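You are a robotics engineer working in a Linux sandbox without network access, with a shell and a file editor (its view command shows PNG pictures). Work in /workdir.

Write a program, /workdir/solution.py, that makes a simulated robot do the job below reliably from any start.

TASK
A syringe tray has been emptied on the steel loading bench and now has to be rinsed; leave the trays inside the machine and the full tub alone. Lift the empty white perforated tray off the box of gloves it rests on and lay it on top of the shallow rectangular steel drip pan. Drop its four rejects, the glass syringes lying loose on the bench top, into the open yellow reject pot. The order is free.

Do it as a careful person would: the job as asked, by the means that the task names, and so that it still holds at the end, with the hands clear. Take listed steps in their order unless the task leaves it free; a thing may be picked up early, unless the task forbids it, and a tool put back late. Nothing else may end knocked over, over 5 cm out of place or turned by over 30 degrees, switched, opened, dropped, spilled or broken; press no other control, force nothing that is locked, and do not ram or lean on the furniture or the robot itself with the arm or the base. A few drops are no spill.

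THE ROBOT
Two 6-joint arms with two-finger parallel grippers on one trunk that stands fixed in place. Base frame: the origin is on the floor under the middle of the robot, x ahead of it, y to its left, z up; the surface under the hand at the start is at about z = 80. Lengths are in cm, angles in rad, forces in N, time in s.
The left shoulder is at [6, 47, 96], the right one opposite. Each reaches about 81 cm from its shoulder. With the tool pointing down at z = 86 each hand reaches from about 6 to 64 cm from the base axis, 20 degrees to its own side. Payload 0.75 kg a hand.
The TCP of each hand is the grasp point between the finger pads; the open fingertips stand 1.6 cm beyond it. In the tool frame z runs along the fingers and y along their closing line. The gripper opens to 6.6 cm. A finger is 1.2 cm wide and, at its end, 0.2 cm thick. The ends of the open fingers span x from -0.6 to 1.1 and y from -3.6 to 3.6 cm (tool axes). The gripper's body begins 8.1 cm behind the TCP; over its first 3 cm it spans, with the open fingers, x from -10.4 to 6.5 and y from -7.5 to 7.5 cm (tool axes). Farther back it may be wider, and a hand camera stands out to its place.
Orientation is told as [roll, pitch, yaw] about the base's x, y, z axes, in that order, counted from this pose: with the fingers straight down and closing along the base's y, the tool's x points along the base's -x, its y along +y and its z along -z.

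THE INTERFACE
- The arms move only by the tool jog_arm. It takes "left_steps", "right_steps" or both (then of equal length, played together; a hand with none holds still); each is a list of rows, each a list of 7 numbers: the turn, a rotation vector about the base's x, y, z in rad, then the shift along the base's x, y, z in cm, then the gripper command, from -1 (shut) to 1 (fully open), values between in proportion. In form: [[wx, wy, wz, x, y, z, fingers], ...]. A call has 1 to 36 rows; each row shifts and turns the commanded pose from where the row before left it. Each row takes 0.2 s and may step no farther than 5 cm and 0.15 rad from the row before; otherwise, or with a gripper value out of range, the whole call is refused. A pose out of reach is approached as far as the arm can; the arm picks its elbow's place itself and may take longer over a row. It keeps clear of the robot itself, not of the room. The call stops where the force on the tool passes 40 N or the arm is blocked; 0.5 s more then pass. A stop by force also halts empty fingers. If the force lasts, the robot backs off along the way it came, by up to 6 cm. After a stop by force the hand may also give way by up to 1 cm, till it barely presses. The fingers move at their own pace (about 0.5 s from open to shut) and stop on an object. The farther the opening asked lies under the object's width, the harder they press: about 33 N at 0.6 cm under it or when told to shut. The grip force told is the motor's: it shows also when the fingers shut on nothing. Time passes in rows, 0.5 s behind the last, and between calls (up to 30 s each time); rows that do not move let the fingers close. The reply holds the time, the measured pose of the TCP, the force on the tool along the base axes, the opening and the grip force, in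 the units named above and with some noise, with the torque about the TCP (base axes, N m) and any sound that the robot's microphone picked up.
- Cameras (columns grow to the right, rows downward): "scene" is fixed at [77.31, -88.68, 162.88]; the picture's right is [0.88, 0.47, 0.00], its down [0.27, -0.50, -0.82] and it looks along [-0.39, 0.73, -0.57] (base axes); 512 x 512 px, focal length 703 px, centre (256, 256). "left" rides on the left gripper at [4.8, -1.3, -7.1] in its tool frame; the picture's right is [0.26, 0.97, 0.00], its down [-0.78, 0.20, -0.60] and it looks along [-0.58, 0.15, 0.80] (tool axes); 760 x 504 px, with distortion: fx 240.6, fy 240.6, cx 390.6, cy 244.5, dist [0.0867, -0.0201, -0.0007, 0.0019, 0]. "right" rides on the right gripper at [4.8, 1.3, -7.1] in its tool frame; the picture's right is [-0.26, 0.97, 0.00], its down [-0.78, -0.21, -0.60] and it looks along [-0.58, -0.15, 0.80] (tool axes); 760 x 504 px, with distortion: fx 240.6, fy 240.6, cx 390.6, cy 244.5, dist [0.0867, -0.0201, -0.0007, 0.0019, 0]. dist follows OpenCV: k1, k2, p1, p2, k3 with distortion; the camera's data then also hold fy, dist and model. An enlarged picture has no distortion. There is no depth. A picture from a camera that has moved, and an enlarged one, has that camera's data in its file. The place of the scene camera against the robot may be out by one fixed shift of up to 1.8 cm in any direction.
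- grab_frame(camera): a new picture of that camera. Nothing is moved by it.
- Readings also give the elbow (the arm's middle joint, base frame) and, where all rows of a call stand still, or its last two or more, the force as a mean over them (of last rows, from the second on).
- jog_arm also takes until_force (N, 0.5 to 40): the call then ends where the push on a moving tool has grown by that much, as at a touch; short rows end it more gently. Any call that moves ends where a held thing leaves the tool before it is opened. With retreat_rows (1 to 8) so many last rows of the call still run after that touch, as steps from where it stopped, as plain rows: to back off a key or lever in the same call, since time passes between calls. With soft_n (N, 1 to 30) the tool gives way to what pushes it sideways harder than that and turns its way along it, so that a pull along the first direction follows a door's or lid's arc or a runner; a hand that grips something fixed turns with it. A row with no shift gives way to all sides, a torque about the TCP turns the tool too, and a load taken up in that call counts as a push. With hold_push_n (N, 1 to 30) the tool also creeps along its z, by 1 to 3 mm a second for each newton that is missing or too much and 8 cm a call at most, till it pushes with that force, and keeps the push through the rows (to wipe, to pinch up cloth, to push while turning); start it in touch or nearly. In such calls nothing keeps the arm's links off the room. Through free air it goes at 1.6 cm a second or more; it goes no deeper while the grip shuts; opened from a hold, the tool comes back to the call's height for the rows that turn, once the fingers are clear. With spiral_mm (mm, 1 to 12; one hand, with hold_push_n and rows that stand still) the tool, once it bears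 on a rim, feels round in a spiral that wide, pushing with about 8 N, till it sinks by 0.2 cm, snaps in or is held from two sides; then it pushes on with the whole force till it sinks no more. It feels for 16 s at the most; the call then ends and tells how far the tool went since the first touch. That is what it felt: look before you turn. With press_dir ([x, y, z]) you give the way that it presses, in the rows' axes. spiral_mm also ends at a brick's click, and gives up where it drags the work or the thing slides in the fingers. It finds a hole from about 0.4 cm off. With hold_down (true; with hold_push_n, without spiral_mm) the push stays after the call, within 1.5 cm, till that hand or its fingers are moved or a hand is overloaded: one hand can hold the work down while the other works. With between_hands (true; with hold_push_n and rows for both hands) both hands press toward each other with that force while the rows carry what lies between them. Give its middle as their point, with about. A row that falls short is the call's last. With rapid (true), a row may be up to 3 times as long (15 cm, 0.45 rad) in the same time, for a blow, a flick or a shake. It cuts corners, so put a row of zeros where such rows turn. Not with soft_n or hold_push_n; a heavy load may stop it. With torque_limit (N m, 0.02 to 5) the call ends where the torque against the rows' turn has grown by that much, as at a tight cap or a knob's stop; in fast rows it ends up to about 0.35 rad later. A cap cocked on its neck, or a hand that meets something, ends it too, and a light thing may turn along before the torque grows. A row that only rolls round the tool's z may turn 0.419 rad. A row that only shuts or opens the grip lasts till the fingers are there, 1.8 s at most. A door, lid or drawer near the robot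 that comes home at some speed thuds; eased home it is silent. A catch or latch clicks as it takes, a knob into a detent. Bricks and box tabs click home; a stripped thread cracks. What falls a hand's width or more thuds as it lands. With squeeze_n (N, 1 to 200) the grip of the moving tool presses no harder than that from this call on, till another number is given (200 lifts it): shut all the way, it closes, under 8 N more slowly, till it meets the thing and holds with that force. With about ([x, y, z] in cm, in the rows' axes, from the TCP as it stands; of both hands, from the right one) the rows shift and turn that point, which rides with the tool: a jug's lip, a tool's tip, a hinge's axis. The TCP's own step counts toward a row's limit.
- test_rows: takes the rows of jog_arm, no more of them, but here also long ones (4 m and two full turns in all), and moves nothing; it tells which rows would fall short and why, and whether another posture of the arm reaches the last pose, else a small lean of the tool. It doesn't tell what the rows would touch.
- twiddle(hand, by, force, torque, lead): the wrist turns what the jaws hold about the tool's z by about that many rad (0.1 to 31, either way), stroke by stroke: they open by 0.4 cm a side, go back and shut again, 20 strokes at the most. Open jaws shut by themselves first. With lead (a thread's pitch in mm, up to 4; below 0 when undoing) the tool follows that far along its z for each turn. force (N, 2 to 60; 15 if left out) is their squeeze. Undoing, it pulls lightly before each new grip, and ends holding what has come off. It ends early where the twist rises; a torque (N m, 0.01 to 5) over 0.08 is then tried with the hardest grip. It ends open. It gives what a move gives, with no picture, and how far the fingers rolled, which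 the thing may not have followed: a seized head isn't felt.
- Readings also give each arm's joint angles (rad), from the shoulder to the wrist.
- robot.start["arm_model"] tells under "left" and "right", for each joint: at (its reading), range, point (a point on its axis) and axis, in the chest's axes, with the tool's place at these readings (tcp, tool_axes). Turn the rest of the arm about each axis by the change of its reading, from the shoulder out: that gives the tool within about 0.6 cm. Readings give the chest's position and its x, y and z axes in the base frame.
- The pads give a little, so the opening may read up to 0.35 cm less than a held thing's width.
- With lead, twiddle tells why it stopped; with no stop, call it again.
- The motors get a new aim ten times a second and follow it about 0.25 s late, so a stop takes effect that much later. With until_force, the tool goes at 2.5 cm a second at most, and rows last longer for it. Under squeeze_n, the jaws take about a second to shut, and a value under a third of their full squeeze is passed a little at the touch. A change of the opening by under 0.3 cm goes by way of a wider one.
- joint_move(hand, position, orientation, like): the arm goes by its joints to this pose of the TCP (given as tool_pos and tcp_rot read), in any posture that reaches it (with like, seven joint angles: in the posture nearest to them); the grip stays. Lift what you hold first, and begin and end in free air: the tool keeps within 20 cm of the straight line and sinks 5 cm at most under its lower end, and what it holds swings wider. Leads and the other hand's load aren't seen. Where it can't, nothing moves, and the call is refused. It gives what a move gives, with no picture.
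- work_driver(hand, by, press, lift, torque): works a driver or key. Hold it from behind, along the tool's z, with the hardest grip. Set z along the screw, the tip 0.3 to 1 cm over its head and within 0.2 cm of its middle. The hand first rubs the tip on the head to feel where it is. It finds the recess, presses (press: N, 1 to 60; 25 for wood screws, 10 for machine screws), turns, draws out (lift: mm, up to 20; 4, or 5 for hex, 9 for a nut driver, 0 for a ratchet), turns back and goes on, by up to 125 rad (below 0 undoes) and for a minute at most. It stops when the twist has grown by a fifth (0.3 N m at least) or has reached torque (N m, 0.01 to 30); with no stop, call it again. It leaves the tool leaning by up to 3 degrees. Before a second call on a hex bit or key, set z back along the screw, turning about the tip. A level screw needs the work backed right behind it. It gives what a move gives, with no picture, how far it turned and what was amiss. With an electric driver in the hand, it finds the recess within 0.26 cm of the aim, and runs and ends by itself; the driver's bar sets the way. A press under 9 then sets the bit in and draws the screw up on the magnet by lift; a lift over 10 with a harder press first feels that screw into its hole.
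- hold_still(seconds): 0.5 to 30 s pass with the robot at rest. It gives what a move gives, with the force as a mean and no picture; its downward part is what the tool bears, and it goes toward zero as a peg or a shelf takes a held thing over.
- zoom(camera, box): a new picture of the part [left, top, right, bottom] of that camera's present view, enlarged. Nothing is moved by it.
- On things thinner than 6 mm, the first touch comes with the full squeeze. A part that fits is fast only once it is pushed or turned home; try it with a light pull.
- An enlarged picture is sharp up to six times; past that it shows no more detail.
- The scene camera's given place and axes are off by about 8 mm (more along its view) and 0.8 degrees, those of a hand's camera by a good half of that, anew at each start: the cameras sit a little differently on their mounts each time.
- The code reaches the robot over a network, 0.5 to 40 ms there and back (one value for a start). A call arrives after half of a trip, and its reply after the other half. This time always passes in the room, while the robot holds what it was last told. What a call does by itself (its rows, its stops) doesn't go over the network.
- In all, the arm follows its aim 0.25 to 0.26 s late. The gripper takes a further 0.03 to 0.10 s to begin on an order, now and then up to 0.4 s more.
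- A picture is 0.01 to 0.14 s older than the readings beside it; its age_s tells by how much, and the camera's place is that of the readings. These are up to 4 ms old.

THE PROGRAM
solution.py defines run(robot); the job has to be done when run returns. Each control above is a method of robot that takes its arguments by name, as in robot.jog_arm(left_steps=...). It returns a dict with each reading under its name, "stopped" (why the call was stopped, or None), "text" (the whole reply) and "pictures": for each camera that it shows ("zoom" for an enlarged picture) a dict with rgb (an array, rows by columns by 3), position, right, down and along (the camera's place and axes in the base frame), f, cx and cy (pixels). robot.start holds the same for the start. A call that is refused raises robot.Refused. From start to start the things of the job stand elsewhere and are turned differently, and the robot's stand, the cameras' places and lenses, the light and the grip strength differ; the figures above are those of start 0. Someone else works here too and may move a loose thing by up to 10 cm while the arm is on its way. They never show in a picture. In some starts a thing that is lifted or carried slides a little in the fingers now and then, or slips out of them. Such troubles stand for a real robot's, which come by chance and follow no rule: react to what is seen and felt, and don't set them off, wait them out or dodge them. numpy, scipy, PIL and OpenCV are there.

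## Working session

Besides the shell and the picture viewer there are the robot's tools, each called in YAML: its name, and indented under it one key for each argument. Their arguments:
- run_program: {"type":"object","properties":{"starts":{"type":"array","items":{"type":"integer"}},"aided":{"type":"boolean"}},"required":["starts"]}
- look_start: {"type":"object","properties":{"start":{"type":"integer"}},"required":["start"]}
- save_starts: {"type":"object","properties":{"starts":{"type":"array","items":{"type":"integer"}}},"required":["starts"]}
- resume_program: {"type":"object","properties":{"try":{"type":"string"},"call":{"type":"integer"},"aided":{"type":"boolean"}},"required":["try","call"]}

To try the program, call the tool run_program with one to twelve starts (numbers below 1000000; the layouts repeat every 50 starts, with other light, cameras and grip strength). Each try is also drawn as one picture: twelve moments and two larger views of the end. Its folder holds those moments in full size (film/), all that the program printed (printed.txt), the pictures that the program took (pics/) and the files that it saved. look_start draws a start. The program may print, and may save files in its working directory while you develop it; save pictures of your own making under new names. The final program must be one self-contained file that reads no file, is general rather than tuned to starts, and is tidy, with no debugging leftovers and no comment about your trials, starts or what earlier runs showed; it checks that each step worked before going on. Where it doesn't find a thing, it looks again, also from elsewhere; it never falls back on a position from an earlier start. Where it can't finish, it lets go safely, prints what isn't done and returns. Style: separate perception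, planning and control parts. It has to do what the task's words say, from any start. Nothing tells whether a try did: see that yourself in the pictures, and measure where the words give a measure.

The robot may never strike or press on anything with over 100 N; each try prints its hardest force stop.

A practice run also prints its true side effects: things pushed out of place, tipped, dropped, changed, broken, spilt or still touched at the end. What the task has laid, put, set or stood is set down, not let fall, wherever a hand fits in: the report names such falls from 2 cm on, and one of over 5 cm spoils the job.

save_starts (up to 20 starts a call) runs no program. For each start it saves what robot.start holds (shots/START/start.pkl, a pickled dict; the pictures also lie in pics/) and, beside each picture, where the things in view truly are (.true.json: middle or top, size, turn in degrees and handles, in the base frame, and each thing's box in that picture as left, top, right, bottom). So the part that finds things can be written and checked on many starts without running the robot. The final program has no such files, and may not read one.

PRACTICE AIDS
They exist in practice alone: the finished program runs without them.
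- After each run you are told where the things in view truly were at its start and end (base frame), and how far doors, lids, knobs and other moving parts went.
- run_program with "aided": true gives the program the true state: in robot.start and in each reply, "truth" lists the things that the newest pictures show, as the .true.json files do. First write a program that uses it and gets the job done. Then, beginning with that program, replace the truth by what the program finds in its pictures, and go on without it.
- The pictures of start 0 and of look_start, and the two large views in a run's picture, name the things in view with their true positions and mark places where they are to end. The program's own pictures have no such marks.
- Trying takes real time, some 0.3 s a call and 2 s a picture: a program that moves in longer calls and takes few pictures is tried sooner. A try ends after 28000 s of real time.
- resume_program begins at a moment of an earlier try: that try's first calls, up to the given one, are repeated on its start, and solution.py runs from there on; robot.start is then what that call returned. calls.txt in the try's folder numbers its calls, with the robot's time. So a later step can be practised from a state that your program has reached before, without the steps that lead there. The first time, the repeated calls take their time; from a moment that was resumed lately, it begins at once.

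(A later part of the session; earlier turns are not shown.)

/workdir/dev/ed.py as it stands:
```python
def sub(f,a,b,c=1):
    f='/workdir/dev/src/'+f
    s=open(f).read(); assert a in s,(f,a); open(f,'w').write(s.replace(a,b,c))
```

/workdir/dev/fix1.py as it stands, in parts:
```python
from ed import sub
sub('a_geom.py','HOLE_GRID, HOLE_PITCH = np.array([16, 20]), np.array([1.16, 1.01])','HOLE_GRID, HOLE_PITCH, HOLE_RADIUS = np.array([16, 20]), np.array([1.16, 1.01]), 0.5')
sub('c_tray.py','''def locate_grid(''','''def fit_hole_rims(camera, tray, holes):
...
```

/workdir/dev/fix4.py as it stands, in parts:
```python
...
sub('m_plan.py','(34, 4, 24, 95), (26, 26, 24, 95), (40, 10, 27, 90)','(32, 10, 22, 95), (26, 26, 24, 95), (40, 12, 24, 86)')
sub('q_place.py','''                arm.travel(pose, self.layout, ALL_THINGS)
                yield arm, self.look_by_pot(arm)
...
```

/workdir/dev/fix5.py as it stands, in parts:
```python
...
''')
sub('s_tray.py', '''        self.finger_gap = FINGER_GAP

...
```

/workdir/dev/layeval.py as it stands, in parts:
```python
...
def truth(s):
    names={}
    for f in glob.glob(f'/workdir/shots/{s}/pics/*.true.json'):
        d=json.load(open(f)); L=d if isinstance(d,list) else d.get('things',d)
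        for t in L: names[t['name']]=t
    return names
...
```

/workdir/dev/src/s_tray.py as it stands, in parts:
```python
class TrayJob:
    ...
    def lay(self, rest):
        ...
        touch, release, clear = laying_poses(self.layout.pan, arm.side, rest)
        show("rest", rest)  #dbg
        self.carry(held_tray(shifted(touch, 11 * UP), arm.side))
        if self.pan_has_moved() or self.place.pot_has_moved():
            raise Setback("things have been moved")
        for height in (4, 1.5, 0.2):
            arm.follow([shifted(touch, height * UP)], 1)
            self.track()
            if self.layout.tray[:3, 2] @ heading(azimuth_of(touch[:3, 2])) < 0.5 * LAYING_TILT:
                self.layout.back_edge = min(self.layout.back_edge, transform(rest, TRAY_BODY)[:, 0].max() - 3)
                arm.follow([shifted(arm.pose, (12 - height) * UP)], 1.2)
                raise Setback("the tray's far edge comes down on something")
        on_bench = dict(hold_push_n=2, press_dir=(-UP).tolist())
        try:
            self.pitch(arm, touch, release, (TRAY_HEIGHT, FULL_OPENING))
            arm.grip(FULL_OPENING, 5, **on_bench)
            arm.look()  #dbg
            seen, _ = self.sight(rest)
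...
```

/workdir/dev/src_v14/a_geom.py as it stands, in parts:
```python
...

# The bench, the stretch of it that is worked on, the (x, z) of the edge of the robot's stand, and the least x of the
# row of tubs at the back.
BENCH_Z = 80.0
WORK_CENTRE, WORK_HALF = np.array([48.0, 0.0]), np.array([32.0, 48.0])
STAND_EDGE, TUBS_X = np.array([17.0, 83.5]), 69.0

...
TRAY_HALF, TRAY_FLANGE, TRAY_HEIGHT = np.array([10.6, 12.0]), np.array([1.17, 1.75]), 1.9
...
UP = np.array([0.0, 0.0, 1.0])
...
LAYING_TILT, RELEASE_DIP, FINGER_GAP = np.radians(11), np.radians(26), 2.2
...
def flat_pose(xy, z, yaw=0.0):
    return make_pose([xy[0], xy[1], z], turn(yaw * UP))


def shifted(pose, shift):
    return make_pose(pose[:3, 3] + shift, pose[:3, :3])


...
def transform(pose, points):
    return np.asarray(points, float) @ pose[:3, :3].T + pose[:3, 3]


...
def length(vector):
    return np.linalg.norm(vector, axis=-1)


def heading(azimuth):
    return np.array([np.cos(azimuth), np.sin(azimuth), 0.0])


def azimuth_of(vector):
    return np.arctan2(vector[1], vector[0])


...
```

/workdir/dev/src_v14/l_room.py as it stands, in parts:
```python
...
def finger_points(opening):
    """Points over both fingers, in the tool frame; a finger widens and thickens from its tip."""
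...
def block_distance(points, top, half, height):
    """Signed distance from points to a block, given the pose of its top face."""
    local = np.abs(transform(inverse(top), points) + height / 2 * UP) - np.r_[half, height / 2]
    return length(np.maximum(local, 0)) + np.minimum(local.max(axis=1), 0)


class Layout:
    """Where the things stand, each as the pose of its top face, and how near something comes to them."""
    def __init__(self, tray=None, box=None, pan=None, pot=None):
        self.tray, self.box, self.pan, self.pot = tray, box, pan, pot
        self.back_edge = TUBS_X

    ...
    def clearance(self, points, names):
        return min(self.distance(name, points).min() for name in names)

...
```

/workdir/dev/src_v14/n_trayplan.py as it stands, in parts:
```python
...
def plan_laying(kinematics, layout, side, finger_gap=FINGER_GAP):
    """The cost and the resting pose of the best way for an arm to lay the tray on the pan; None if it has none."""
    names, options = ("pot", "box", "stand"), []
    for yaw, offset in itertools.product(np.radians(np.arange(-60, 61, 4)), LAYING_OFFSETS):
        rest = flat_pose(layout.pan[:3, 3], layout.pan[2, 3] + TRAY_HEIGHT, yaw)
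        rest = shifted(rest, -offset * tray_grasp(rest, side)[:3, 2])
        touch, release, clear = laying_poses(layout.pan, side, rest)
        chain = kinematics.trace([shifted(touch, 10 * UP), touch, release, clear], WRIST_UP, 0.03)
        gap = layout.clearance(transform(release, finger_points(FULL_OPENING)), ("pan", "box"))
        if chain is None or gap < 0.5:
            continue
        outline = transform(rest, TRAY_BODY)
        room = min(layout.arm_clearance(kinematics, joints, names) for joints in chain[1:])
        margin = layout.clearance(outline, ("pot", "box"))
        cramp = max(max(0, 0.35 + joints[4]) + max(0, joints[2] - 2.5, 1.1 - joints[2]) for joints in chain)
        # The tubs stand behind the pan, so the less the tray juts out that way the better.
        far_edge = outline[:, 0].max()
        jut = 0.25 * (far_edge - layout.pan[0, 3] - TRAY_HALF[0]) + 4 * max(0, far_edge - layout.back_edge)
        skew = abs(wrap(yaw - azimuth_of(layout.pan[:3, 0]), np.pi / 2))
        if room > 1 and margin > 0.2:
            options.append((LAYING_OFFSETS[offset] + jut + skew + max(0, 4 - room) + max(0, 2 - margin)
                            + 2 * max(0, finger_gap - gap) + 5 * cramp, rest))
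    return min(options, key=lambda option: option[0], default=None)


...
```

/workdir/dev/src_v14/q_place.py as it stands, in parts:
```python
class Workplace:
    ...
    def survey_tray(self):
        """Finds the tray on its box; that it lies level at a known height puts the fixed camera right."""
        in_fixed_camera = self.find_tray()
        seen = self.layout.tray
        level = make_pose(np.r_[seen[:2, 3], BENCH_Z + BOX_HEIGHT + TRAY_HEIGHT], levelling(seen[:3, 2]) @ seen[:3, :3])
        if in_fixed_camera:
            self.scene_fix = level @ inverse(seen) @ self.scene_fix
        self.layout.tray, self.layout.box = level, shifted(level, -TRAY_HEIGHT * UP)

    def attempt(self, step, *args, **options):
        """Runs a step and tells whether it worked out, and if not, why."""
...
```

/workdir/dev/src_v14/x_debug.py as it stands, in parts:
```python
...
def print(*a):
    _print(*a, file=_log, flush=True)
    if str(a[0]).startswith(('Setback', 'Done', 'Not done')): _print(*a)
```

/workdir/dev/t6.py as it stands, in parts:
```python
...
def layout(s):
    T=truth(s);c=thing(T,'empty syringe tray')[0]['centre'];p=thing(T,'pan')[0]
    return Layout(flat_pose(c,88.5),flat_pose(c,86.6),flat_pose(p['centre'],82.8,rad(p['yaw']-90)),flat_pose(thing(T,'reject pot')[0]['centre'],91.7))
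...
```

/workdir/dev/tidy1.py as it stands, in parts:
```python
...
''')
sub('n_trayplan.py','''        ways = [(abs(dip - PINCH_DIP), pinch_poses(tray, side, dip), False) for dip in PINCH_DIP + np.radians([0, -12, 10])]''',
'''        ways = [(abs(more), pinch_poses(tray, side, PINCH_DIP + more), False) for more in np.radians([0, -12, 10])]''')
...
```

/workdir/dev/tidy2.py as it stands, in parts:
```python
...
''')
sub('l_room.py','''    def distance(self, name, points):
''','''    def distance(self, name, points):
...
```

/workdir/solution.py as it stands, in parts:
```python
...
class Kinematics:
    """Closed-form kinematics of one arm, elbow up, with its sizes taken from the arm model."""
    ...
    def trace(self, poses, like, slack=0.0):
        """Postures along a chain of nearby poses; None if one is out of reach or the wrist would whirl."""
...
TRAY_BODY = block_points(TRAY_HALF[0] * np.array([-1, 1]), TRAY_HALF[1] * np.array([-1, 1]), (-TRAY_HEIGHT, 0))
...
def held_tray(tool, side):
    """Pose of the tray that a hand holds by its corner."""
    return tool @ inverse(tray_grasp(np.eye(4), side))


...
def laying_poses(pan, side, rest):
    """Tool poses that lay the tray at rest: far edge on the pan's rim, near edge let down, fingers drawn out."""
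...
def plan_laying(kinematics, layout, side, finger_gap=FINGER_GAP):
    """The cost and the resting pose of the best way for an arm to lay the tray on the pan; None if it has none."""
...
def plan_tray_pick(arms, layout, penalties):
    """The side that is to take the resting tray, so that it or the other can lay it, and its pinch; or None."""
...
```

```bash
cd /workdir/dev; cat > fix6.py <<'EOF'
from ed import sub
sub('a_geom.py', '''# The bench, the stretch of it that is worked on, the (x, z) of the edge of the robot's stand, and the least x of the
# row of tubs at the back.''', '''# The bench, the stretch of it that is worked on, the (x, z) of the edge of the robot's stand, and how far behind the
# glove box's middle the bench is free of the row of tubs.''')
sub('a_geom.py', 'STAND_EDGE, TUBS_X = np.array([17.0, 83.5]), 69.0', 'STAND_EDGE, FREE_DEPTH = np.array([17.0, 83.5]), 17.5')
sub('l_room.py', 'self.back_edge = TUBS_X', 'self.back_edge = WORK_CENTRE[0] + WORK_HALF[0]')
sub('q_place.py', '''        self.layout.tray, self.layout.box = level, shifted(level, -TRAY_HEIGHT * UP)
''', '''        self.layout.tray, self.layout.box = level, shifted(level, -TRAY_HEIGHT * UP)
        self.layout.back_edge = level[0, 3] + FREE_DEPTH
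''')
sub('s_tray.py', '''            if self.layout.tray[:3, 2] @ heading(azimuth_of(touch[:3, 2])) < 0.5 * LAYING_TILT:
''', '''            if length(self.layout.tray[:3, 2] - held_tray(touch, arm.side)[:3, 2]) > 0.45 * LAYING_TILT:
''')
EOF
PYTHONPATH=. python3 fix6.py; ./build.sh final
cat > layeval2.py <<'EOF'
import pickle,sys,json,glob,importlib.util,numpy as np
sys.dont_write_bytecode=True
def load(p):
    sp=importlib.util.spec_from_file_location('m',p); m=importlib.util.module_from_spec(sp); sp.loader.exec_module(m); return m
OLD,NEW=load('/workdir/dev/final_v13.py'),load('/workdir/solution.py')
from multiprocessing import Pool
from layeval import truth
def ev(S,st,T,pan,pot):
    K={s:S.Kinematics(st['arm_model'][s],np.array(st['chest position'])) for s in('left','right')}
    tray=S.flat_pose(T,88.5); L=S.Layout(tray,S.flat_pose(T,86.6),S.flat_pose(pan[:2],82.8,np.radians(pan[2]-90)),S.flat_pose(pot,91.7))
    if S is NEW: L.back_edge=T[0]+S.FREE_DEPTH
    p=S.plan_tray_pick(K,L,{'left':0,'right':0})
    if p is None: return None
    plans={s:S.plan_laying(K[s],L,s) for s in K}
    costs={s:q[0]+(s!=p[0]) for s,q in plans.items() if q}
    s=min(costs,key=costs.get); rest=plans[s][1]
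    touch,release,clear=S.laying_poses(L.pan,s,rest)
    ch=K[s].trace([S.shifted(touch,10*S.UP),touch,release,clear],S.WRIST_UP,0.03)
    gap=L.clearance(S.transform(release,S.finger_points(6.6)),("pan","box"))
    o=S.transform(rest,S.TRAY_BODY)
    tub=min(S.block_distance(o,S.flat_pose([T[0]+18.7+12,T[1]-23-24],95),np.array([12,31]),20))
    return p[0][0]+s[0],round(np.degrees(S.azimuth_of(rest[:3,0]))),round(S.length(rest[:2,3]-L.pan[:2,3]),1),round(gap,1),round(tub,1),round(min(j[2] for j in ch),2),round(L.clearance(o,("pot","box")),1)
def one(a):
    s,d=a
    st=pickle.load(open(f'/workdir/shots/{s}/start.pkl','rb')); t=truth(s)
    T=np.array(t['empty syringe tray']['centre'][:2])+d
    pan=list(np.array(t['steel drip pan']['centre'][:2])+d)+[t['steel drip pan']['yaw']]
    pot=np.array(t['reject pot']['centre'][:2])+d
    return s,d,np.round([pan[0]-T[0],pan[1]-T[1]+23,pan[2]],1).tolist(),ev(OLD,st,T,pan,pot),ev(NEW,st,T,pan,pot)
if __name__=='__main__':
    jobs=[(s,d) for s in (3,4,13,16,17,21,24,26,27,28,29,31,37,43,46,48,49) for d in ([0,0],[-3,-2],[3,2])]
    print('start shift pan | arms yaw offset gap tub elbow margin')
    with Pool(4) as p:
        for s,d,pan,a,b in p.map(one,jobs):
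            f=lambda r: 'None' if r is None else ' '.join(map(str,r))
            if a!=b or a is None or a[4]<2.5: print(s,d,pan,'|',f(a),'|','same' if a==b else f(b))
EOF
time python3 layeval2.py
```

```text
1711 ../solution.py
start shift pan | arms yaw offset gap tub elbow margin
3 [0, 0] [3.2, -17.8, 48.0] | lr 0 2.4 3.8 6.5 2.12 24.5 | ll 16 0.0 2.8 2.0 1.22 20.2
3 [-3, -2] [3.2, -17.8, 48.0] | ll 8 0.8 3.7 3.9 1.36 20.8 | ll 12 0.0 3.0 2.6 1.27 20.8
3 [3, 2] [3.2, -17.8, 48.0] | lr 0 2.4 3.8 6.5 1.97 24.5 | ll 20 0.0 2.6 1.4 1.15 19.8
4 [0, 0] [3.2, -7.5, -82.0] | lr 0 2.4 1.9 6.5 2.04 14.2 | lr -12 0.8 2.3 3.3 2.03 10.9
4 [-3, -2] [3.2, -7.5, -82.0] | rr -8 1.6 2.5 4.5 2.2 12.1 | rr -12 0.8 2.3 3.3 2.18 10.9
4 [3, 2] [3.2, -7.5, -82.0] | lr 0 2.4 1.9 6.5 1.89 14.2 | lr -12 0.8 2.3 3.3 1.88 10.9
17 [0, 0] [4.4, -9.7, 78.0] | lr 12 1.6 2.4 2.2 2.04 9.1 | same
17 [-3, -2] [4.4, -9.7, 78.0] | lr 12 1.6 2.4 2.2 2.18 9.1 | same
17 [3, 2] [4.4, -9.7, 78.0] | lr 0 1.6 1.1 4.8 2.04 9.4 | lr 12 1.6 2.4 2.2 1.89 9.1
21 [0, 0] [7.5, 3.6, 102.0] | lr 0 1.6 1.9 1.7 1.77 2.5 | same
21 [-3, -2] [7.5, 3.6, 102.0] | lr 0 1.6 1.9 1.7 1.93 2.5 | same
21 [3, 2] [7.5, 3.6, 102.0] | lr 0 2.4 2.6 2.2 1.63 3.1 | lr 0 1.6 1.9 1.7 1.59 2.5
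24 [3, 2] [1.8, -8.7, 95.0] | lr -12 1.6 2.6 5.3 2.15 10.7 | lr -16 0.8 2.4 4.1 2.11 11.6
27 [0, 0] [3.9, -19.3, -72.0] | lr 0 2.4 3.4 5.8 2.11 13.7 | lr -4 0.8 2.5 4.0 2.09 13.4
27 [3, 2] [3.9, -19.3, -72.0] | lr 0 2.4 3.4 5.8 1.96 13.7 | lr -4 0.8 2.5 4.0 1.95 13.4
29 [0, 0] [7.3, 4.1, 96.0] | lr -4 2.4 2.3 2.2 1.95 1.8 | same
29 [-3, -2] [7.3, 4.1, 96.0] | lr -4 2.4 2.3 2.2 2.1 1.8 | same
29 [3, 2] [7.3, 4.1, 96.0] | lr 0 2.4 1.6 2.4 1.77 2.6 | lr -4 2.4 2.3 2.2 1.79 1.8
31 [0, 0] [6.7, -13.4, -4.0] | lr 0 2.4 2.2 3.0 1.98 20.1 | lr 4 1.6 2.1 1.6 1.9 19.2
31 [-3, -2] [6.7, -13.4, -4.0] | rr 0 2.4 2.2 3.0 2.12 20.1 | rr 4 1.6 2.1 1.6 2.04 19.2
31 [3, 2] [6.7, -13.4, -4.0] | lr 0 2.4 2.2 3.0 1.84 20.1 | lr 4 1.6 2.1 1.6 1.75 19.2
43 [0, 0] [1.6, -19.5, -91.0] | lr 20 1.6 2.1 3.6 2.02 16.3 | lr -60 0.0 2.8 1.4 2.14 18.3
43 [3, 2] [1.6, -19.5, -91.0] | lr -16 1.6 2.3 5.0 2.46 14.4 | lr -60 0.0 2.8 1.4 2.01 18.3
46 [0, 0] [7.3, -16.1, -96.0] | lr 0 2.4 1.0 2.4 2.18 20.2 | lr 4 2.4 1.6 1.4 2.13 20.6
46 [-3, -2] [7.3, -16.1, -96.0] | lr 16 1.6 2.2 -1.4 2.02 20.2 | lr 4 2.4 1.6 1.4 2.25 20.6
46 [3, 2] [7.3, -16.1, -96.0] | lr 0 2.4 1.0 2.4 2.05 20.2 | lr 4 2.4 1.6 1.4 1.99 20.6
real	2m30.786s
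user	4m44.164s
sys	0m0.444s
```

```bash
cd /workdir/dev; cat > fix7.py <<'EOF'
from ed import sub
sub('a_geom.py', '''# The bench, the stretch of it that is worked on, the (x, z) of the edge of the robot's stand, and how far behind the
# glove box's middle the bench is free of the row of tubs.''', '''# The bench, the stretch of it that is worked on, the (x, z) of the edge of the robot's stand, and how far behind the
# glove box's middle the row of tubs begins.''')
sub('a_geom.py', 'STAND_EDGE, FREE_DEPTH = np.array([17.0, 83.5]), 17.5', 'STAND_EDGE, TUBS_BEHIND = np.array([17.0, 83.5]), 18.5')
sub('q_place.py', 'FREE_DEPTH', 'TUBS_BEHIND')
sub('n_trayplan.py', '''        jut = 0.25 * (far_edge - layout.pan[0, 3] - TRAY_HALF[0]) + 4 * max(0, far_edge - layout.back_edge)
''', '''        jut = 0.25 * (far_edge - layout.pan[0, 3] - TRAY_HALF[0]) + 0.7 * max(0, far_edge + 3.2 - layout.back_edge) ** 2
''')
sub('s_tray.py', 'transform(rest, TRAY_BODY)[:, 0].max() - 3)', 'transform(rest, TRAY_BODY)[:, 0].max() - 1)')
EOF
PYTHONPATH=. python3 fix7.py; ./build.sh final; awk 'length>120' ../solution.py; sed -i 's/S.FREE_DEPTH/S.TUBS_BEHIND/; s/for d in (\[0,0\],\[-3,-2\],\[3,2\])/for d in ([0,0],[-3,-2])/' layeval2.py; time python3 layeval2.py
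```

```text
1711 ../solution.py
start shift pan | arms yaw offset gap tub elbow margin
3 [0, 0] [3.2, -17.8, 48.0] | lr 0 2.4 3.8 6.5 2.12 24.5 | ll 12 0.8 3.7 3.3 1.31 20.3
3 [-3, -2] [3.2, -17.8, 48.0] | ll 8 0.8 3.7 3.9 1.36 20.8 | ll 8 0.0 3.1 3.3 1.31 21.4
4 [0, 0] [3.2, -7.5, -82.0] | lr 0 2.4 1.9 6.5 2.04 14.2 | lr -12 0.8 2.3 3.3 2.03 10.9
4 [-3, -2] [3.2, -7.5, -82.0] | rr -8 1.6 2.5 4.5 2.2 12.1 | rr -12 0.8 2.3 3.3 2.18 10.9
17 [0, 0] [4.4, -9.7, 78.0] | lr 12 1.6 2.4 2.2 2.04 9.1 | lr 8 1.6 2.0 3.0 2.1 9.1
17 [-3, -2] [4.4, -9.7, 78.0] | lr 12 1.6 2.4 2.2 2.18 9.1 | lr 8 1.6 2.0 3.0 2.23 9.1
21 [0, 0] [7.5, 3.6, 102.0] | lr 0 1.6 1.9 1.7 1.77 2.5 | lr 0 2.4 2.6 2.2 1.8 3.1
21 [-3, -2] [7.5, 3.6, 102.0] | lr 0 1.6 1.9 1.7 1.93 2.5 | lr 0 2.4 2.6 2.2 1.96 3.1
27 [0, 0] [3.9, -19.3, -72.0] | lr 0 2.4 3.4 5.8 2.11 13.7 | lr -4 0.8 2.5 4.0 2.09 13.4
29 [0, 0] [7.3, 4.1, 96.0] | lr -4 2.4 2.3 2.2 1.95 1.8 | lr 0 2.4 1.6 2.4 1.93 2.6
29 [-3, -2] [7.3, 4.1, 96.0] | lr -4 2.4 2.3 2.2 2.1 1.8 | lr 0 2.4 1.6 2.4 2.08 2.6
46 [0, 0] [7.3, -16.1, -96.0] | lr 0 2.4 1.0 2.4 2.18 20.2 | same
46 [-3, -2] [7.3, -16.1, -96.0] | lr 16 1.6 2.2 -1.4 2.02 20.2 | lr 0 2.4 1.0 2.4 2.31 20.2
real	1m49.631s
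user	3m29.321s
sys	0m0.342s
```

```bash
cd /workdir/dev; python3 unused.py; cp ../solution.py final_v14.py; rm -rf src_v14; cp -r src src_v14
```

```text
never loaded: ['_']
undefined: set()
no docstring: ['__init__', '__init__', '__init__', '__init__', '__init__', '__init__', '__init__']
```

run_program:
  starts: [4027,5046,6003,6004,6017,6021,6027,6029,6031,6043,6046,6049]

```text
start 4027: the program ran to its end; ended at 272 s after 177 calls; force stops 0; side effects: none; picture: runs/040_start4027/film.png
truly, at the start (base frame, cm): empty syringe tray middle [57.0, 28.0, 87.5], turned -90.0 degrees; steel drip pan middle [60.9, -14.3, 81.4], turned -72.0 degrees; sound sample syringe middle [30.9, 2.0, 80.5], turned -90.0 degrees; reject pot middle [37.4, 11.3, 85.9], turned 99.0 degrees; sound sample syringe middle [30.9, -3.0, 80.5], turned -90.0 degrees; sound sample syringe middle [30.9, -8.0, 80.5], turned -90.0 degrees; cracked sample syringe middle [30.9, -13.0, 80.5], turned -90.0 degrees; tip cap middle [27.5, -8.0, 80.4], turned -90.0 degrees; tip cap middle [27.5, -13.0, 80.4], turned -90.0 degrees; tip cap middle [27.5, -3.0, 80.4], turned -90.0 degrees; tip cap middle [27.5, 2.0, 80.4], turned -90.0 degrees; magnifying glass middle [56.5, 74.5, 80.9], turned -85.0 degrees; sponge middle [56.0, 55.0, 81.6]; left bench drawer middle [42.9, 74.0, 67.3], slid to 0.0 (shut 0.0, open 34.0)
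truly, at the end (base frame, cm): empty syringe tray middle [60.6, -14.5, 83.7], turned -94.0 degrees; steel drip pan middle [60.9, -14.3, 81.4], turned -72.0 degrees; reject pot middle [37.4, 11.4, 85.9], turned 99.0 degrees
truly, parts that move: left bench drawer slides from 0 (shut) to 340 (open) mm: 0 at the start, 0 to 0 on the way, 0 at the end; right bench drawer slides from 0 (shut) to 340 (open) mm: 0 at the start, 0 to 0 on the way, 0 at the end; tare button slides from 0 (shut) to 2 (open) mm: -0 at the start, -0 to -0 on the way, -0 at the end
Done.

start 5046: the program ran to its end; ended at 273 s after 174 calls; force stops 0; side effects: none; picture: runs/040_start5046/film.png
truly, at the start (base frame, cm): empty syringe tray middle [52.0, 23.0, 87.5], turned -90.0 degrees; steel drip pan middle [59.3, -16.1, 81.4], turned -96.0 degrees; sound sample syringe middle [25.9, -3.0, 80.5], turned -90.0 degrees; reject pot middle [31.7, 14.6, 85.9], turned -61.0 degrees; sound sample syringe middle [25.9, -8.0, 80.5], turned -90.0 degrees; sound sample syringe middle [25.9, -13.0, 80.5], turned -90.0 degrees; cracked sample syringe middle [25.9, -18.0, 80.5], turned -90.0 degrees; tip cap middle [22.5, -3.0, 80.4], turned -90.0 degrees; tip cap middle [22.5, -13.0, 80.4], turned -90.0 degrees; tip cap middle [22.5, -18.0, 80.4], turned -90.0 degrees; tip cap middle [22.5, -8.0, 80.4], turned -90.0 degrees; box of nitrile gloves middle [52.0, 23.0, 83.3], turned 0.0 degrees
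truly, at the end (base frame, cm): empty syringe tray middle [57.9, -17.5, 83.7], turned -90.0 degrees; steel drip pan middle [59.3, -16.1, 81.4], turned -96.0 degrees; reject pot middle [31.7, 14.7, 85.9], turned -61.0 degrees; sponge middle [51.0, 50.0, 81.6]; magnifying glass middle [51.5, 69.5, 80.9], turned -85.0 degrees
truly, parts that move: left bench drawer slides from 0 (shut) to 340 (open) mm: 0 at the start, 0 to 0 on the way, 0 at the end; right bench drawer slides from 0 (shut) to 340 (open) mm: 0 at the start, 0 to 0 on the way, 0 at the end; tare button slides from 0 (shut) to 2 (open) mm: -0 at the start, -0 to -0 on the way, -0 at the end
Done.

start 6003: the program ran to its end; ended at 317 s after 164 calls; force stops 0; side effects: none; picture: runs/040_start6003/film.png
truly, at the start (base frame, cm): empty syringe tray middle [57.0, 28.0, 87.5], turned -90.0 degrees; steel drip pan middle [60.2, -12.8, 81.4], turned 48.0 degrees; sound sample syringe middle [30.9, 2.0, 80.5], turned -90.0 degrees; reject pot middle [35.9, 27.4, 85.9], turned 120.0 degrees; sound sample syringe middle [30.9, -3.0, 80.5], turned -90.0 degrees; sound sample syringe middle [30.9, -8.0, 80.5], turned -90.0 degrees; cracked sample syringe middle [30.9, -13.0, 80.5], turned -90.0 degrees; tip cap middle [27.5, -8.0, 80.4], turned -90.0 degrees; tip cap middle [27.5, -3.0, 80.4], turned -90.0 degrees; tip cap middle [27.5, -13.0, 80.4], turned -90.0 degrees; tip cap middle [27.5, 2.0, 80.4], turned -90.0 degrees; magnifying glass middle [56.5, 74.5, 80.9], turned -85.0 degrees; sponge middle [56.0, 55.0, 81.6]; left bench drawer middle [42.9, 74.0, 67.3], slid to 0.0 (shut 0.0, open 34.0)
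truly, at the end (base frame, cm): empty syringe tray middle [59.4, -12.4, 83.7], turned -75.0 degrees; steel drip pan middle [60.2, -12.8, 81.4], turned 48.0 degrees; reject pot middle [35.9, 27.3, 85.9], turned 120.0 degrees
truly, parts that move: left bench drawer slides from 0 (shut) to 340 (open) mm: 0 at the start, 0 to 0 on the way, 0 at the end; right bench drawer slides from 0 (shut) to 340 (open) mm: 0 at the start, 0 to 0 on the way, 0 at the end; tare button slides from 0 (shut) to 2 (open) mm: -0 at the start, -0 to -0 on the way, -0 at the end
Done.

start 6004: the program ran to its end; ended at 238 s after 157 calls; force stops 0; side effects: none; picture: runs/040_start6004/film.png
truly, at the start (base frame, cm): empty syringe tray middle [57.0, 23.0, 87.5], turned -90.0 degrees; steel drip pan middle [60.2, -7.5, 81.4], turned -82.0 degrees; sound sample syringe middle [30.9, -3.0, 80.5], turned -90.0 degrees; reject pot middle [32.6, 20.4, 85.9], turned -172.0 degrees; sound sample syringe middle [30.9, -8.0, 80.5], turned -90.0 degrees; sound sample syringe middle [30.9, -13.0, 80.5], turned -90.0 degrees; cracked sample syringe middle [30.9, -18.0, 80.5], turned -90.0 degrees; tip cap middle [27.5, -13.0, 80.4], turned -90.0 degrees; tip cap middle [27.5, -8.0, 80.4], turned -90.0 degrees; tip cap middle [27.5, -18.0, 80.4], turned -90.0 degrees; tip cap middle [27.5, -3.0, 80.4], turned -90.0 degrees; magnifying glass middle [56.5, 69.5, 80.9], turned -85.0 degrees; sponge middle [56.0, 50.0, 81.6]
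truly, at the end (base frame, cm): empty syringe tray middle [59.6, -8.0, 83.7], turned -99.0 degrees; steel drip pan middle [60.2, -7.5, 81.4], turned -82.0 degrees; reject pot middle [32.6, 20.5, 85.9], turned -172.0 degrees; sponge middle [56.0, 50.0, 81.6]; magnifying glass middle [56.5, 69.5, 80.9], turned -85.0 degrees; batch card middle [68.0, 72.0, 80.0], turned -86.0 degrees; box of nitrile gloves middle [57.0, 23.0, 83.3], turned 0.0 degrees; tare button middle [74.4, 39.2, 81.9], slid to -0.0 (shut 0.0, open 0.2)
truly, parts that move: tare button slides from 0 (shut) to 2 (open) mm: -0 at the start, -0 to -0 on the way, -0 at the end; right bench drawer slides from 0 (shut) to 340 (open) mm: 0 at the start, 0 to 0 on the way, 0 at the end; left bench drawer slides from 0 (shut) to 340 (open) mm: 0 at the start, 0 to 0 on the way, 0 at the end
Done.

start 6017: the program ran to its end; ended at 274 s after 174 calls; force stops 0; side effects: none; picture: runs/040_start6017/film.png
truly, at the start (base frame, cm): empty syringe tray middle [52.0, 23.0, 87.5], turned -90.0 degrees; steel drip pan middle [56.4, -9.7, 81.4], turned 78.0 degrees; sound sample syringe middle [25.9, -3.0, 80.5], turned -90.0 degrees; reject pot middle [31.3, 7.4, 85.9], turned -132.0 degrees; sound sample syringe middle [25.9, -8.0, 80.5], turned -90.0 degrees; sound sample syringe middle [25.9, -13.0, 80.5], turned -90.0 degrees; cracked sample syringe middle [25.9, -18.0, 80.5], turned -90.0 degrees; tip cap middle [22.5, -13.0, 80.4], turned -90.0 degrees; tip cap middle [22.5, -8.0, 80.4], turned -90.0 degrees; tip cap middle [22.5, -18.0, 80.4], turned -90.0 degrees; tip cap middle [22.5, -3.0, 80.4], turned -90.0 degrees; magnifying glass middle [51.5, 69.5, 80.9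], turned -85.0 degrees; sponge middle [51.0, 50.0, 81.6]; batch card middle [63.0, 72.0, 80.0], turned -86.0 degrees; wiping cloth middle [57.8, 91.8, 80.1]
truly, at the end (base frame, cm): empty syringe tray middle [55.7, -10.8, 83.7], turned -81.0 degrees; steel drip pan middle [56.4, -9.7, 81.4], turned 78.0 degrees; reject pot middle [31.3, 7.4, 85.9], turned -132.0 degrees; sponge middle [51.0, 50.0, 81.6]
truly, parts that move: tare button slides from 0 (shut) to 2 (open) mm: -0 at the start, -0 to -0 on the way, -0 at the end; right bench drawer slides from 0 (shut) to 340 (open) mm: 0 at the start, 0 to 0 on the way, 0 at the end
Done.

start 6021: the program ran to its end; ended at 328 s after 191 calls; force stops 1, the hardest at 40 N; side effects: none; picture: runs/040_start6021/film.png
truly, at the start (base frame, cm): empty syringe tray middle [52.0, 23.0, 87.5], turned -90.0 degrees; steel drip pan middle [59.5, 3.6, 81.4], turned 102.0 degrees; sound sample syringe middle [25.9, -3.0, 80.5], turned -90.0 degrees; reject pot middle [29.8, 10.1, 85.9], turned -48.0 degrees; sound sample syringe middle [25.9, -8.0, 80.5], turned -90.0 degrees; sound sample syringe middle [25.9, -13.0, 80.5], turned -90.0 degrees; cracked sample syringe middle [25.9, -18.0, 80.5], turned -90.0 degrees; magnifying glass middle [51.5, 69.5, 80.9], turned -85.0 degrees; tip cap middle [22.5, -18.0, 80.4], turned -90.0 degrees; tip cap middle [22.5, -13.0, 80.4], turned -90.0 degrees; tip cap middle [22.5, -8.0, 80.4], turned -90.0 degrees; tip cap middle [22.5, -3.0, 80.4], turned -90.0 degrees; sponge middle [51.0, 50.0, 81.6]; batch card middle [63.0, 72.0, 80.0], turned -86.0 degrees; wiping cloth middle [57.8, 91.8, 80.1]
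truly, at the end (base frame, cm): empty syringe tray middle [58.3, 2.1, 83.7], turned -91.0 degrees; steel drip pan middle [59.5, 3.6, 81.4], turned 102.0 degrees; reject pot middle [29.8, 10.1, 85.9], turned -48.0 degrees
truly, parts that move: tare button slides from 0 (shut) to 2 (open) mm: -0 at the start, -0 to -0 on the way, -0 at the end; right bench drawer slides from 0 (shut) to 340 (open) mm: 0 at the start, 0 to 0 on the way, 0 at the end; left bench drawer slides from 0 (shut) to 340 (open) mm: 0 at the start, 0 to 0 on the way, 0 at the end
Setback: the right arm was held up: stopped in row 1 (right hand): the force on the tool passed its limit at 40 N (the readings are from after the stop); the commanded pose is now the measured one
Setback: things have been moved
Done.

start 6027: the program ran to its end; ended at 273 s after 177 calls; force stops 0; side effects: none; picture: runs/040_start6027/film.png
truly, at the start (base frame, cm): empty syringe tray middle [57.0, 28.0, 87.5], turned -90.0 degrees; steel drip pan middle [60.9, -14.3, 81.4], turned -72.0 degrees; sound sample syringe middle [30.9, 2.0, 80.5], turned -90.0 degrees; reject pot middle [37.4, 11.3, 85.9], turned 99.0 degrees; sound sample syringe middle [30.9, -3.0, 80.5], turned -90.0 degrees; sound sample syringe middle [30.9, -8.0, 80.5], turned -90.0 degrees; cracked sample syringe middle [30.9, -13.0, 80.5], turned -90.0 degrees; tip cap middle [27.5, -13.0, 80.4], turned -90.0 degrees; tip cap middle [27.5, -8.0, 80.4], turned -90.0 degrees; tip cap middle [27.5, -3.0, 80.4], turned -90.0 degrees; tip cap middle [27.5, 2.0, 80.4], turned -90.0 degrees; magnifying glass middle [56.5, 74.5, 80.9], turned -85.0 degrees; sponge middle [56.0, 55.0, 81.6]; left bench drawer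 middle [42.9, 74.0, 67.3], slid to 0.0 (shut 0.0, open 34.0)
truly, at the end (base frame, cm): empty syringe tray middle [60.8, -14.7, 83.7], turned -90.0 degrees; steel drip pan middle [60.9, -14.3, 81.4], turned -72.0 degrees; reject pot middle [37.4, 11.3, 85.9], turned 99.0 degrees
truly, parts that move: left bench drawer slides from 0 (shut) to 340 (open) mm: 0 at the start, 0 to 0 on the way, 0 at the end; right bench drawer slides from 0 (shut) to 340 (open) mm: 0 at the start, 0 to 0 on the way, 0 at the end; tare button slides from 0 (shut) to 2 (open) mm: -0 at the start, -0 to -0 on the way, -0 at the end
Done.

start 6029: the program ran to its end; ended at 435 s after 266 calls; force stops 0; side effects: none; picture: runs/040_start6029/film.png
truly, at the start (base frame, cm): empty syringe tray middle [52.0, 18.0, 87.5], turned -90.0 degrees; steel drip pan middle [59.3, -0.9, 81.4], turned 96.0 degrees; sound sample syringe middle [25.9, -8.0, 80.5], turned -90.0 degrees; reject pot middle [30.3, 9.0, 85.9], turned 155.0 degrees; sound sample syringe middle [25.9, -13.0, 80.5], turned -90.0 degrees; sound sample syringe middle [25.9, -18.0, 80.5], turned -90.0 degrees; cracked sample syringe middle [25.9, -23.0, 80.5], turned -90.0 degrees; magnifying glass middle [51.5, 64.5, 80.9], turned -85.0 degrees; tip cap middle [22.5, -18.0, 80.4], turned -90.0 degrees; tip cap middle [22.5, -13.0, 80.4], turned -90.0 degrees; tip cap middle [22.5, -23.0, 80.4], turned -90.0 degrees; tip cap middle [22.5, -8.0, 80.4], turned -90.0 degrees; sponge middle [51.0, 45.0, 81.6]; batch card middle [63.0, 67.0, 80.0], turned -86.0 degrees; wiping cloth middle [57.8, 86.8, 80.1]
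truly, at the end (base frame, cm): empty syringe tray middle [53.7, -3.4, 83.7], turned -98.0 degrees; steel drip pan middle [59.3, -0.9, 81.4], turned 96.0 degrees; reject pot middle [30.3, 9.0, 85.9], turned 155.0 degrees; magnifying glass middle [51.5, 64.5, 80.9], turned -85.0 degrees
truly, parts that move: right bench drawer slides from 0 (shut) to 340 (open) mm: 0 at the start, 0 to 0 on the way, 0 at the end; tare button slides from 0 (shut) to 2 (open) mm: -0 at the start, -0 to -0 on the way, -0 at the end
Setback: the pan cannot be seen with the tray in hand
Done.

start 6031: the program ran to its end; ended at 441 s after 249 calls; force stops 0; side effects: none; picture: runs/040_start6031/film.png
truly, at the start (base frame, cm): empty syringe tray middle [57.0, 23.0, 87.5], turned -90.0 degrees; steel drip pan middle [63.7, -13.4, 81.4], turned -4.0 degrees; sound sample syringe middle [30.9, -3.0, 80.5], turned -90.0 degrees; reject pot middle [33.6, 20.5, 85.9], turned -99.0 degrees; sound sample syringe middle [30.9, -8.0, 80.5], turned -90.0 degrees; sound sample syringe middle [30.9, -13.0, 80.5], turned -90.0 degrees; cracked sample syringe middle [30.9, -18.0, 80.5], turned -90.0 degrees; tip cap middle [27.5, -8.0, 80.4], turned -90.0 degrees; tip cap middle [27.5, -13.0, 80.4], turned -90.0 degrees; tip cap middle [27.5, -3.0, 80.4], turned -90.0 degrees; tip cap middle [27.5, -18.0, 80.4], turned -90.0 degrees; magnifying glass middle [56.5, 69.5, 80.9], turned -85.0 degrees; sponge middle [56.0, 50.0, 81.6]
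truly, at the end (base frame, cm): empty syringe tray middle [62.0, -13.1, 83.6], turned -95.0 degrees; steel drip pan middle [63.8, -13.6, 81.4], turned -4.0 degrees; reject pot middle [33.7, 20.4, 85.9], turned -99.0 degrees
truly, parts that move: tare button slides from 0 (shut) to 2 (open) mm: -0 at the start, -0 to -0 on the way, -0 at the end; right bench drawer slides from 0 (shut) to 340 (open) mm: 0 at the start, 0 to 0 on the way, 0 at the end
Setback: the right hand's camera does not see the tray
Done.

start 6043: the program ran to its end; ended at 290 s after 174 calls; force stops 0; side effects: none; picture: runs/040_start6043/film.png
truly, at the start (base frame, cm): empty syringe tray middle [52.0, 18.0, 87.5], turned -90.0 degrees; steel drip pan middle [53.6, -24.5, 81.4], turned -91.0 degrees; sound sample syringe middle [25.9, -8.0, 80.5], turned -90.0 degrees; reject pot middle [29.9, 1.4, 85.9], turned -56.0 degrees; sound sample syringe middle [25.9, -13.0, 80.5], turned -90.0 degrees; sound sample syringe middle [25.9, -18.0, 80.5], turned -90.0 degrees; cracked sample syringe middle [25.9, -23.0, 80.5], turned -90.0 degrees; magnifying glass middle [51.5, 64.5, 80.9], turned -85.0 degrees; sponge middle [51.0, 45.0, 81.6]; tip cap middle [22.5, -23.0, 80.4], turned -90.0 degrees; tip cap middle [22.5, -18.0, 80.4], turned -90.0 degrees; tip cap middle [22.5, -13.0, 80.4], turned -90.0 degrees; batch card middle [63.0, 67.0, 80.0], turned -86.0 degrees; tip cap middle [22.5, -8.0, 80.4], turned -90.0 degrees; wiping cloth middle [57.8, 86.8, 80.1]
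truly, at the end (base frame, cm): empty syringe tray middle [53.3, -25.6, 83.7], turned -70.0 degrees; steel drip pan middle [53.6, -24.5, 81.4], turned -91.0 degrees; reject pot middle [29.9, 1.4, 85.9], turned -56.0 degrees; magnifying glass middle [51.5, 64.5, 80.9], turned -85.0 degrees
truly, parts that move: right bench drawer slides from 0 (shut) to 340 (open) mm: 0 at the start, 0 to 0 on the way, 0 at the end; tare button slides from 0 (shut) to 2 (open) mm: -0 at the start, -0 to -0 on the way, -0 at the end; left bench drawer slides from 0 (shut) to 340 (open) mm: 0 at the start, 0 to 0 on the way, 0 at the end
Done.

start 6046: the program ran to its end; ended at 289 s after 184 calls; force stops 0; side effects: none; picture: runs/040_start6046/film.png
truly, at the start (base frame, cm): empty syringe tray middle [52.0, 23.0, 87.5], turned -90.0 degrees; steel drip pan middle [59.3, -16.1, 81.4], turned -96.0 degrees; sound sample syringe middle [25.9, -3.0, 80.5], turned -90.0 degrees; reject pot middle [31.7, 14.6, 85.9], turned -61.0 degrees; sound sample syringe middle [25.9, -8.0, 80.5], turned -90.0 degrees; sound sample syringe middle [25.9, -13.0, 80.5], turned -90.0 degrees; cracked sample syringe middle [25.9, -18.0, 80.5], turned -90.0 degrees; tip cap middle [22.5, -18.0, 80.4], turned -90.0 degrees; tip cap middle [22.5, -13.0, 80.4], turned -90.0 degrees; tip cap middle [22.5, -3.0, 80.4], turned -90.0 degrees; tip cap middle [22.5, -8.0, 80.4], turned -90.0 degrees; box of nitrile gloves middle [52.0, 23.0, 83.3], turned 0.0 degrees; right bench drawer middle [37.8, -19.8, 67.3], slid to 0.0 (shut 0.0, open 34.0)
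truly, at the end (base frame, cm): empty syringe tray middle [58.2, -17.6, 83.7], turned -89.0 degrees; steel drip pan middle [59.3, -16.1, 81.4], turned -96.0 degrees; reject pot middle [31.7, 14.6, 85.9], turned -61.0 degrees; sponge middle [51.0, 50.0, 81.6]
truly, parts that move: right bench drawer slides from 0 (shut) to 340 (open) mm: 0 at the start, 0 to 0 on the way, 0 at the end; left bench drawer slides from 0 (shut) to 340 (open) mm: 0 at the start, 0 to 0 on the way, 0 at the end; tare button slides from 0 (shut) to 2 (open) mm: -0 at the start, -0 to -0 on the way, -0 at the end
Done.

start 6049: the program ran to its end; ended at 271 s after 170 calls; force stops 0; side effects: none; picture: runs/040_start6049/film.png
truly, at the start (base frame, cm): empty syringe tray middle [52.0, 23.0, 87.5], turned -90.0 degrees; steel drip pan middle [55.2, 3.8, 81.4], turned -6.0 degrees; sound sample syringe middle [25.9, -3.0, 80.5], turned -90.0 degrees; reject pot middle [28.7, 15.1, 85.9], turned 107.0 degrees; sound sample syringe middle [25.9, -8.0, 80.5], turned -90.0 degrees; sound sample syringe middle [25.9, -13.0, 80.5], turned -90.0 degrees; cracked sample syringe middle [25.9, -18.0, 80.5], turned -90.0 degrees; tip cap middle [22.5, -8.0, 80.4], turned -90.0 degrees; tip cap middle [22.5, -13.0, 80.4], turned -90.0 degrees; tip cap middle [22.5, -3.0, 80.4], turned -90.0 degrees; tip cap middle [22.5, -18.0, 80.4], turned -90.0 degrees; magnifying glass middle [51.5, 69.5, 80.9], turned -85.0 degrees; sponge middle [51.0, 50.0, 81.6]; batch card middle [63.0, 72.0, 80.0], turned -86.0 degrees; wiping cloth middle [57.8, 91.8, 80.1]
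truly, at the end (base frame, cm): empty syringe tray middle [54.8, 3.0, 83.7], turned -85.0 degrees; steel drip pan middle [55.2, 3.8, 81.4], turned -6.0 degrees; reject pot middle [28.7, 15.2, 85.9], turned 107.0 degrees; magnifying glass middle [51.5, 69.5, 80.9], turned -85.0 degrees; sponge middle [51.0, 50.0, 81.6]
truly, parts that move: tare button slides from 0 (shut) to 2 (open) mm: -0 at the start, -0 to -0 on the way, -0 at the end; right bench drawer slides from 0 (shut) to 340 (open) mm: 0 at the start, 0 to 0 on the way, 0 at the end
Done.
```

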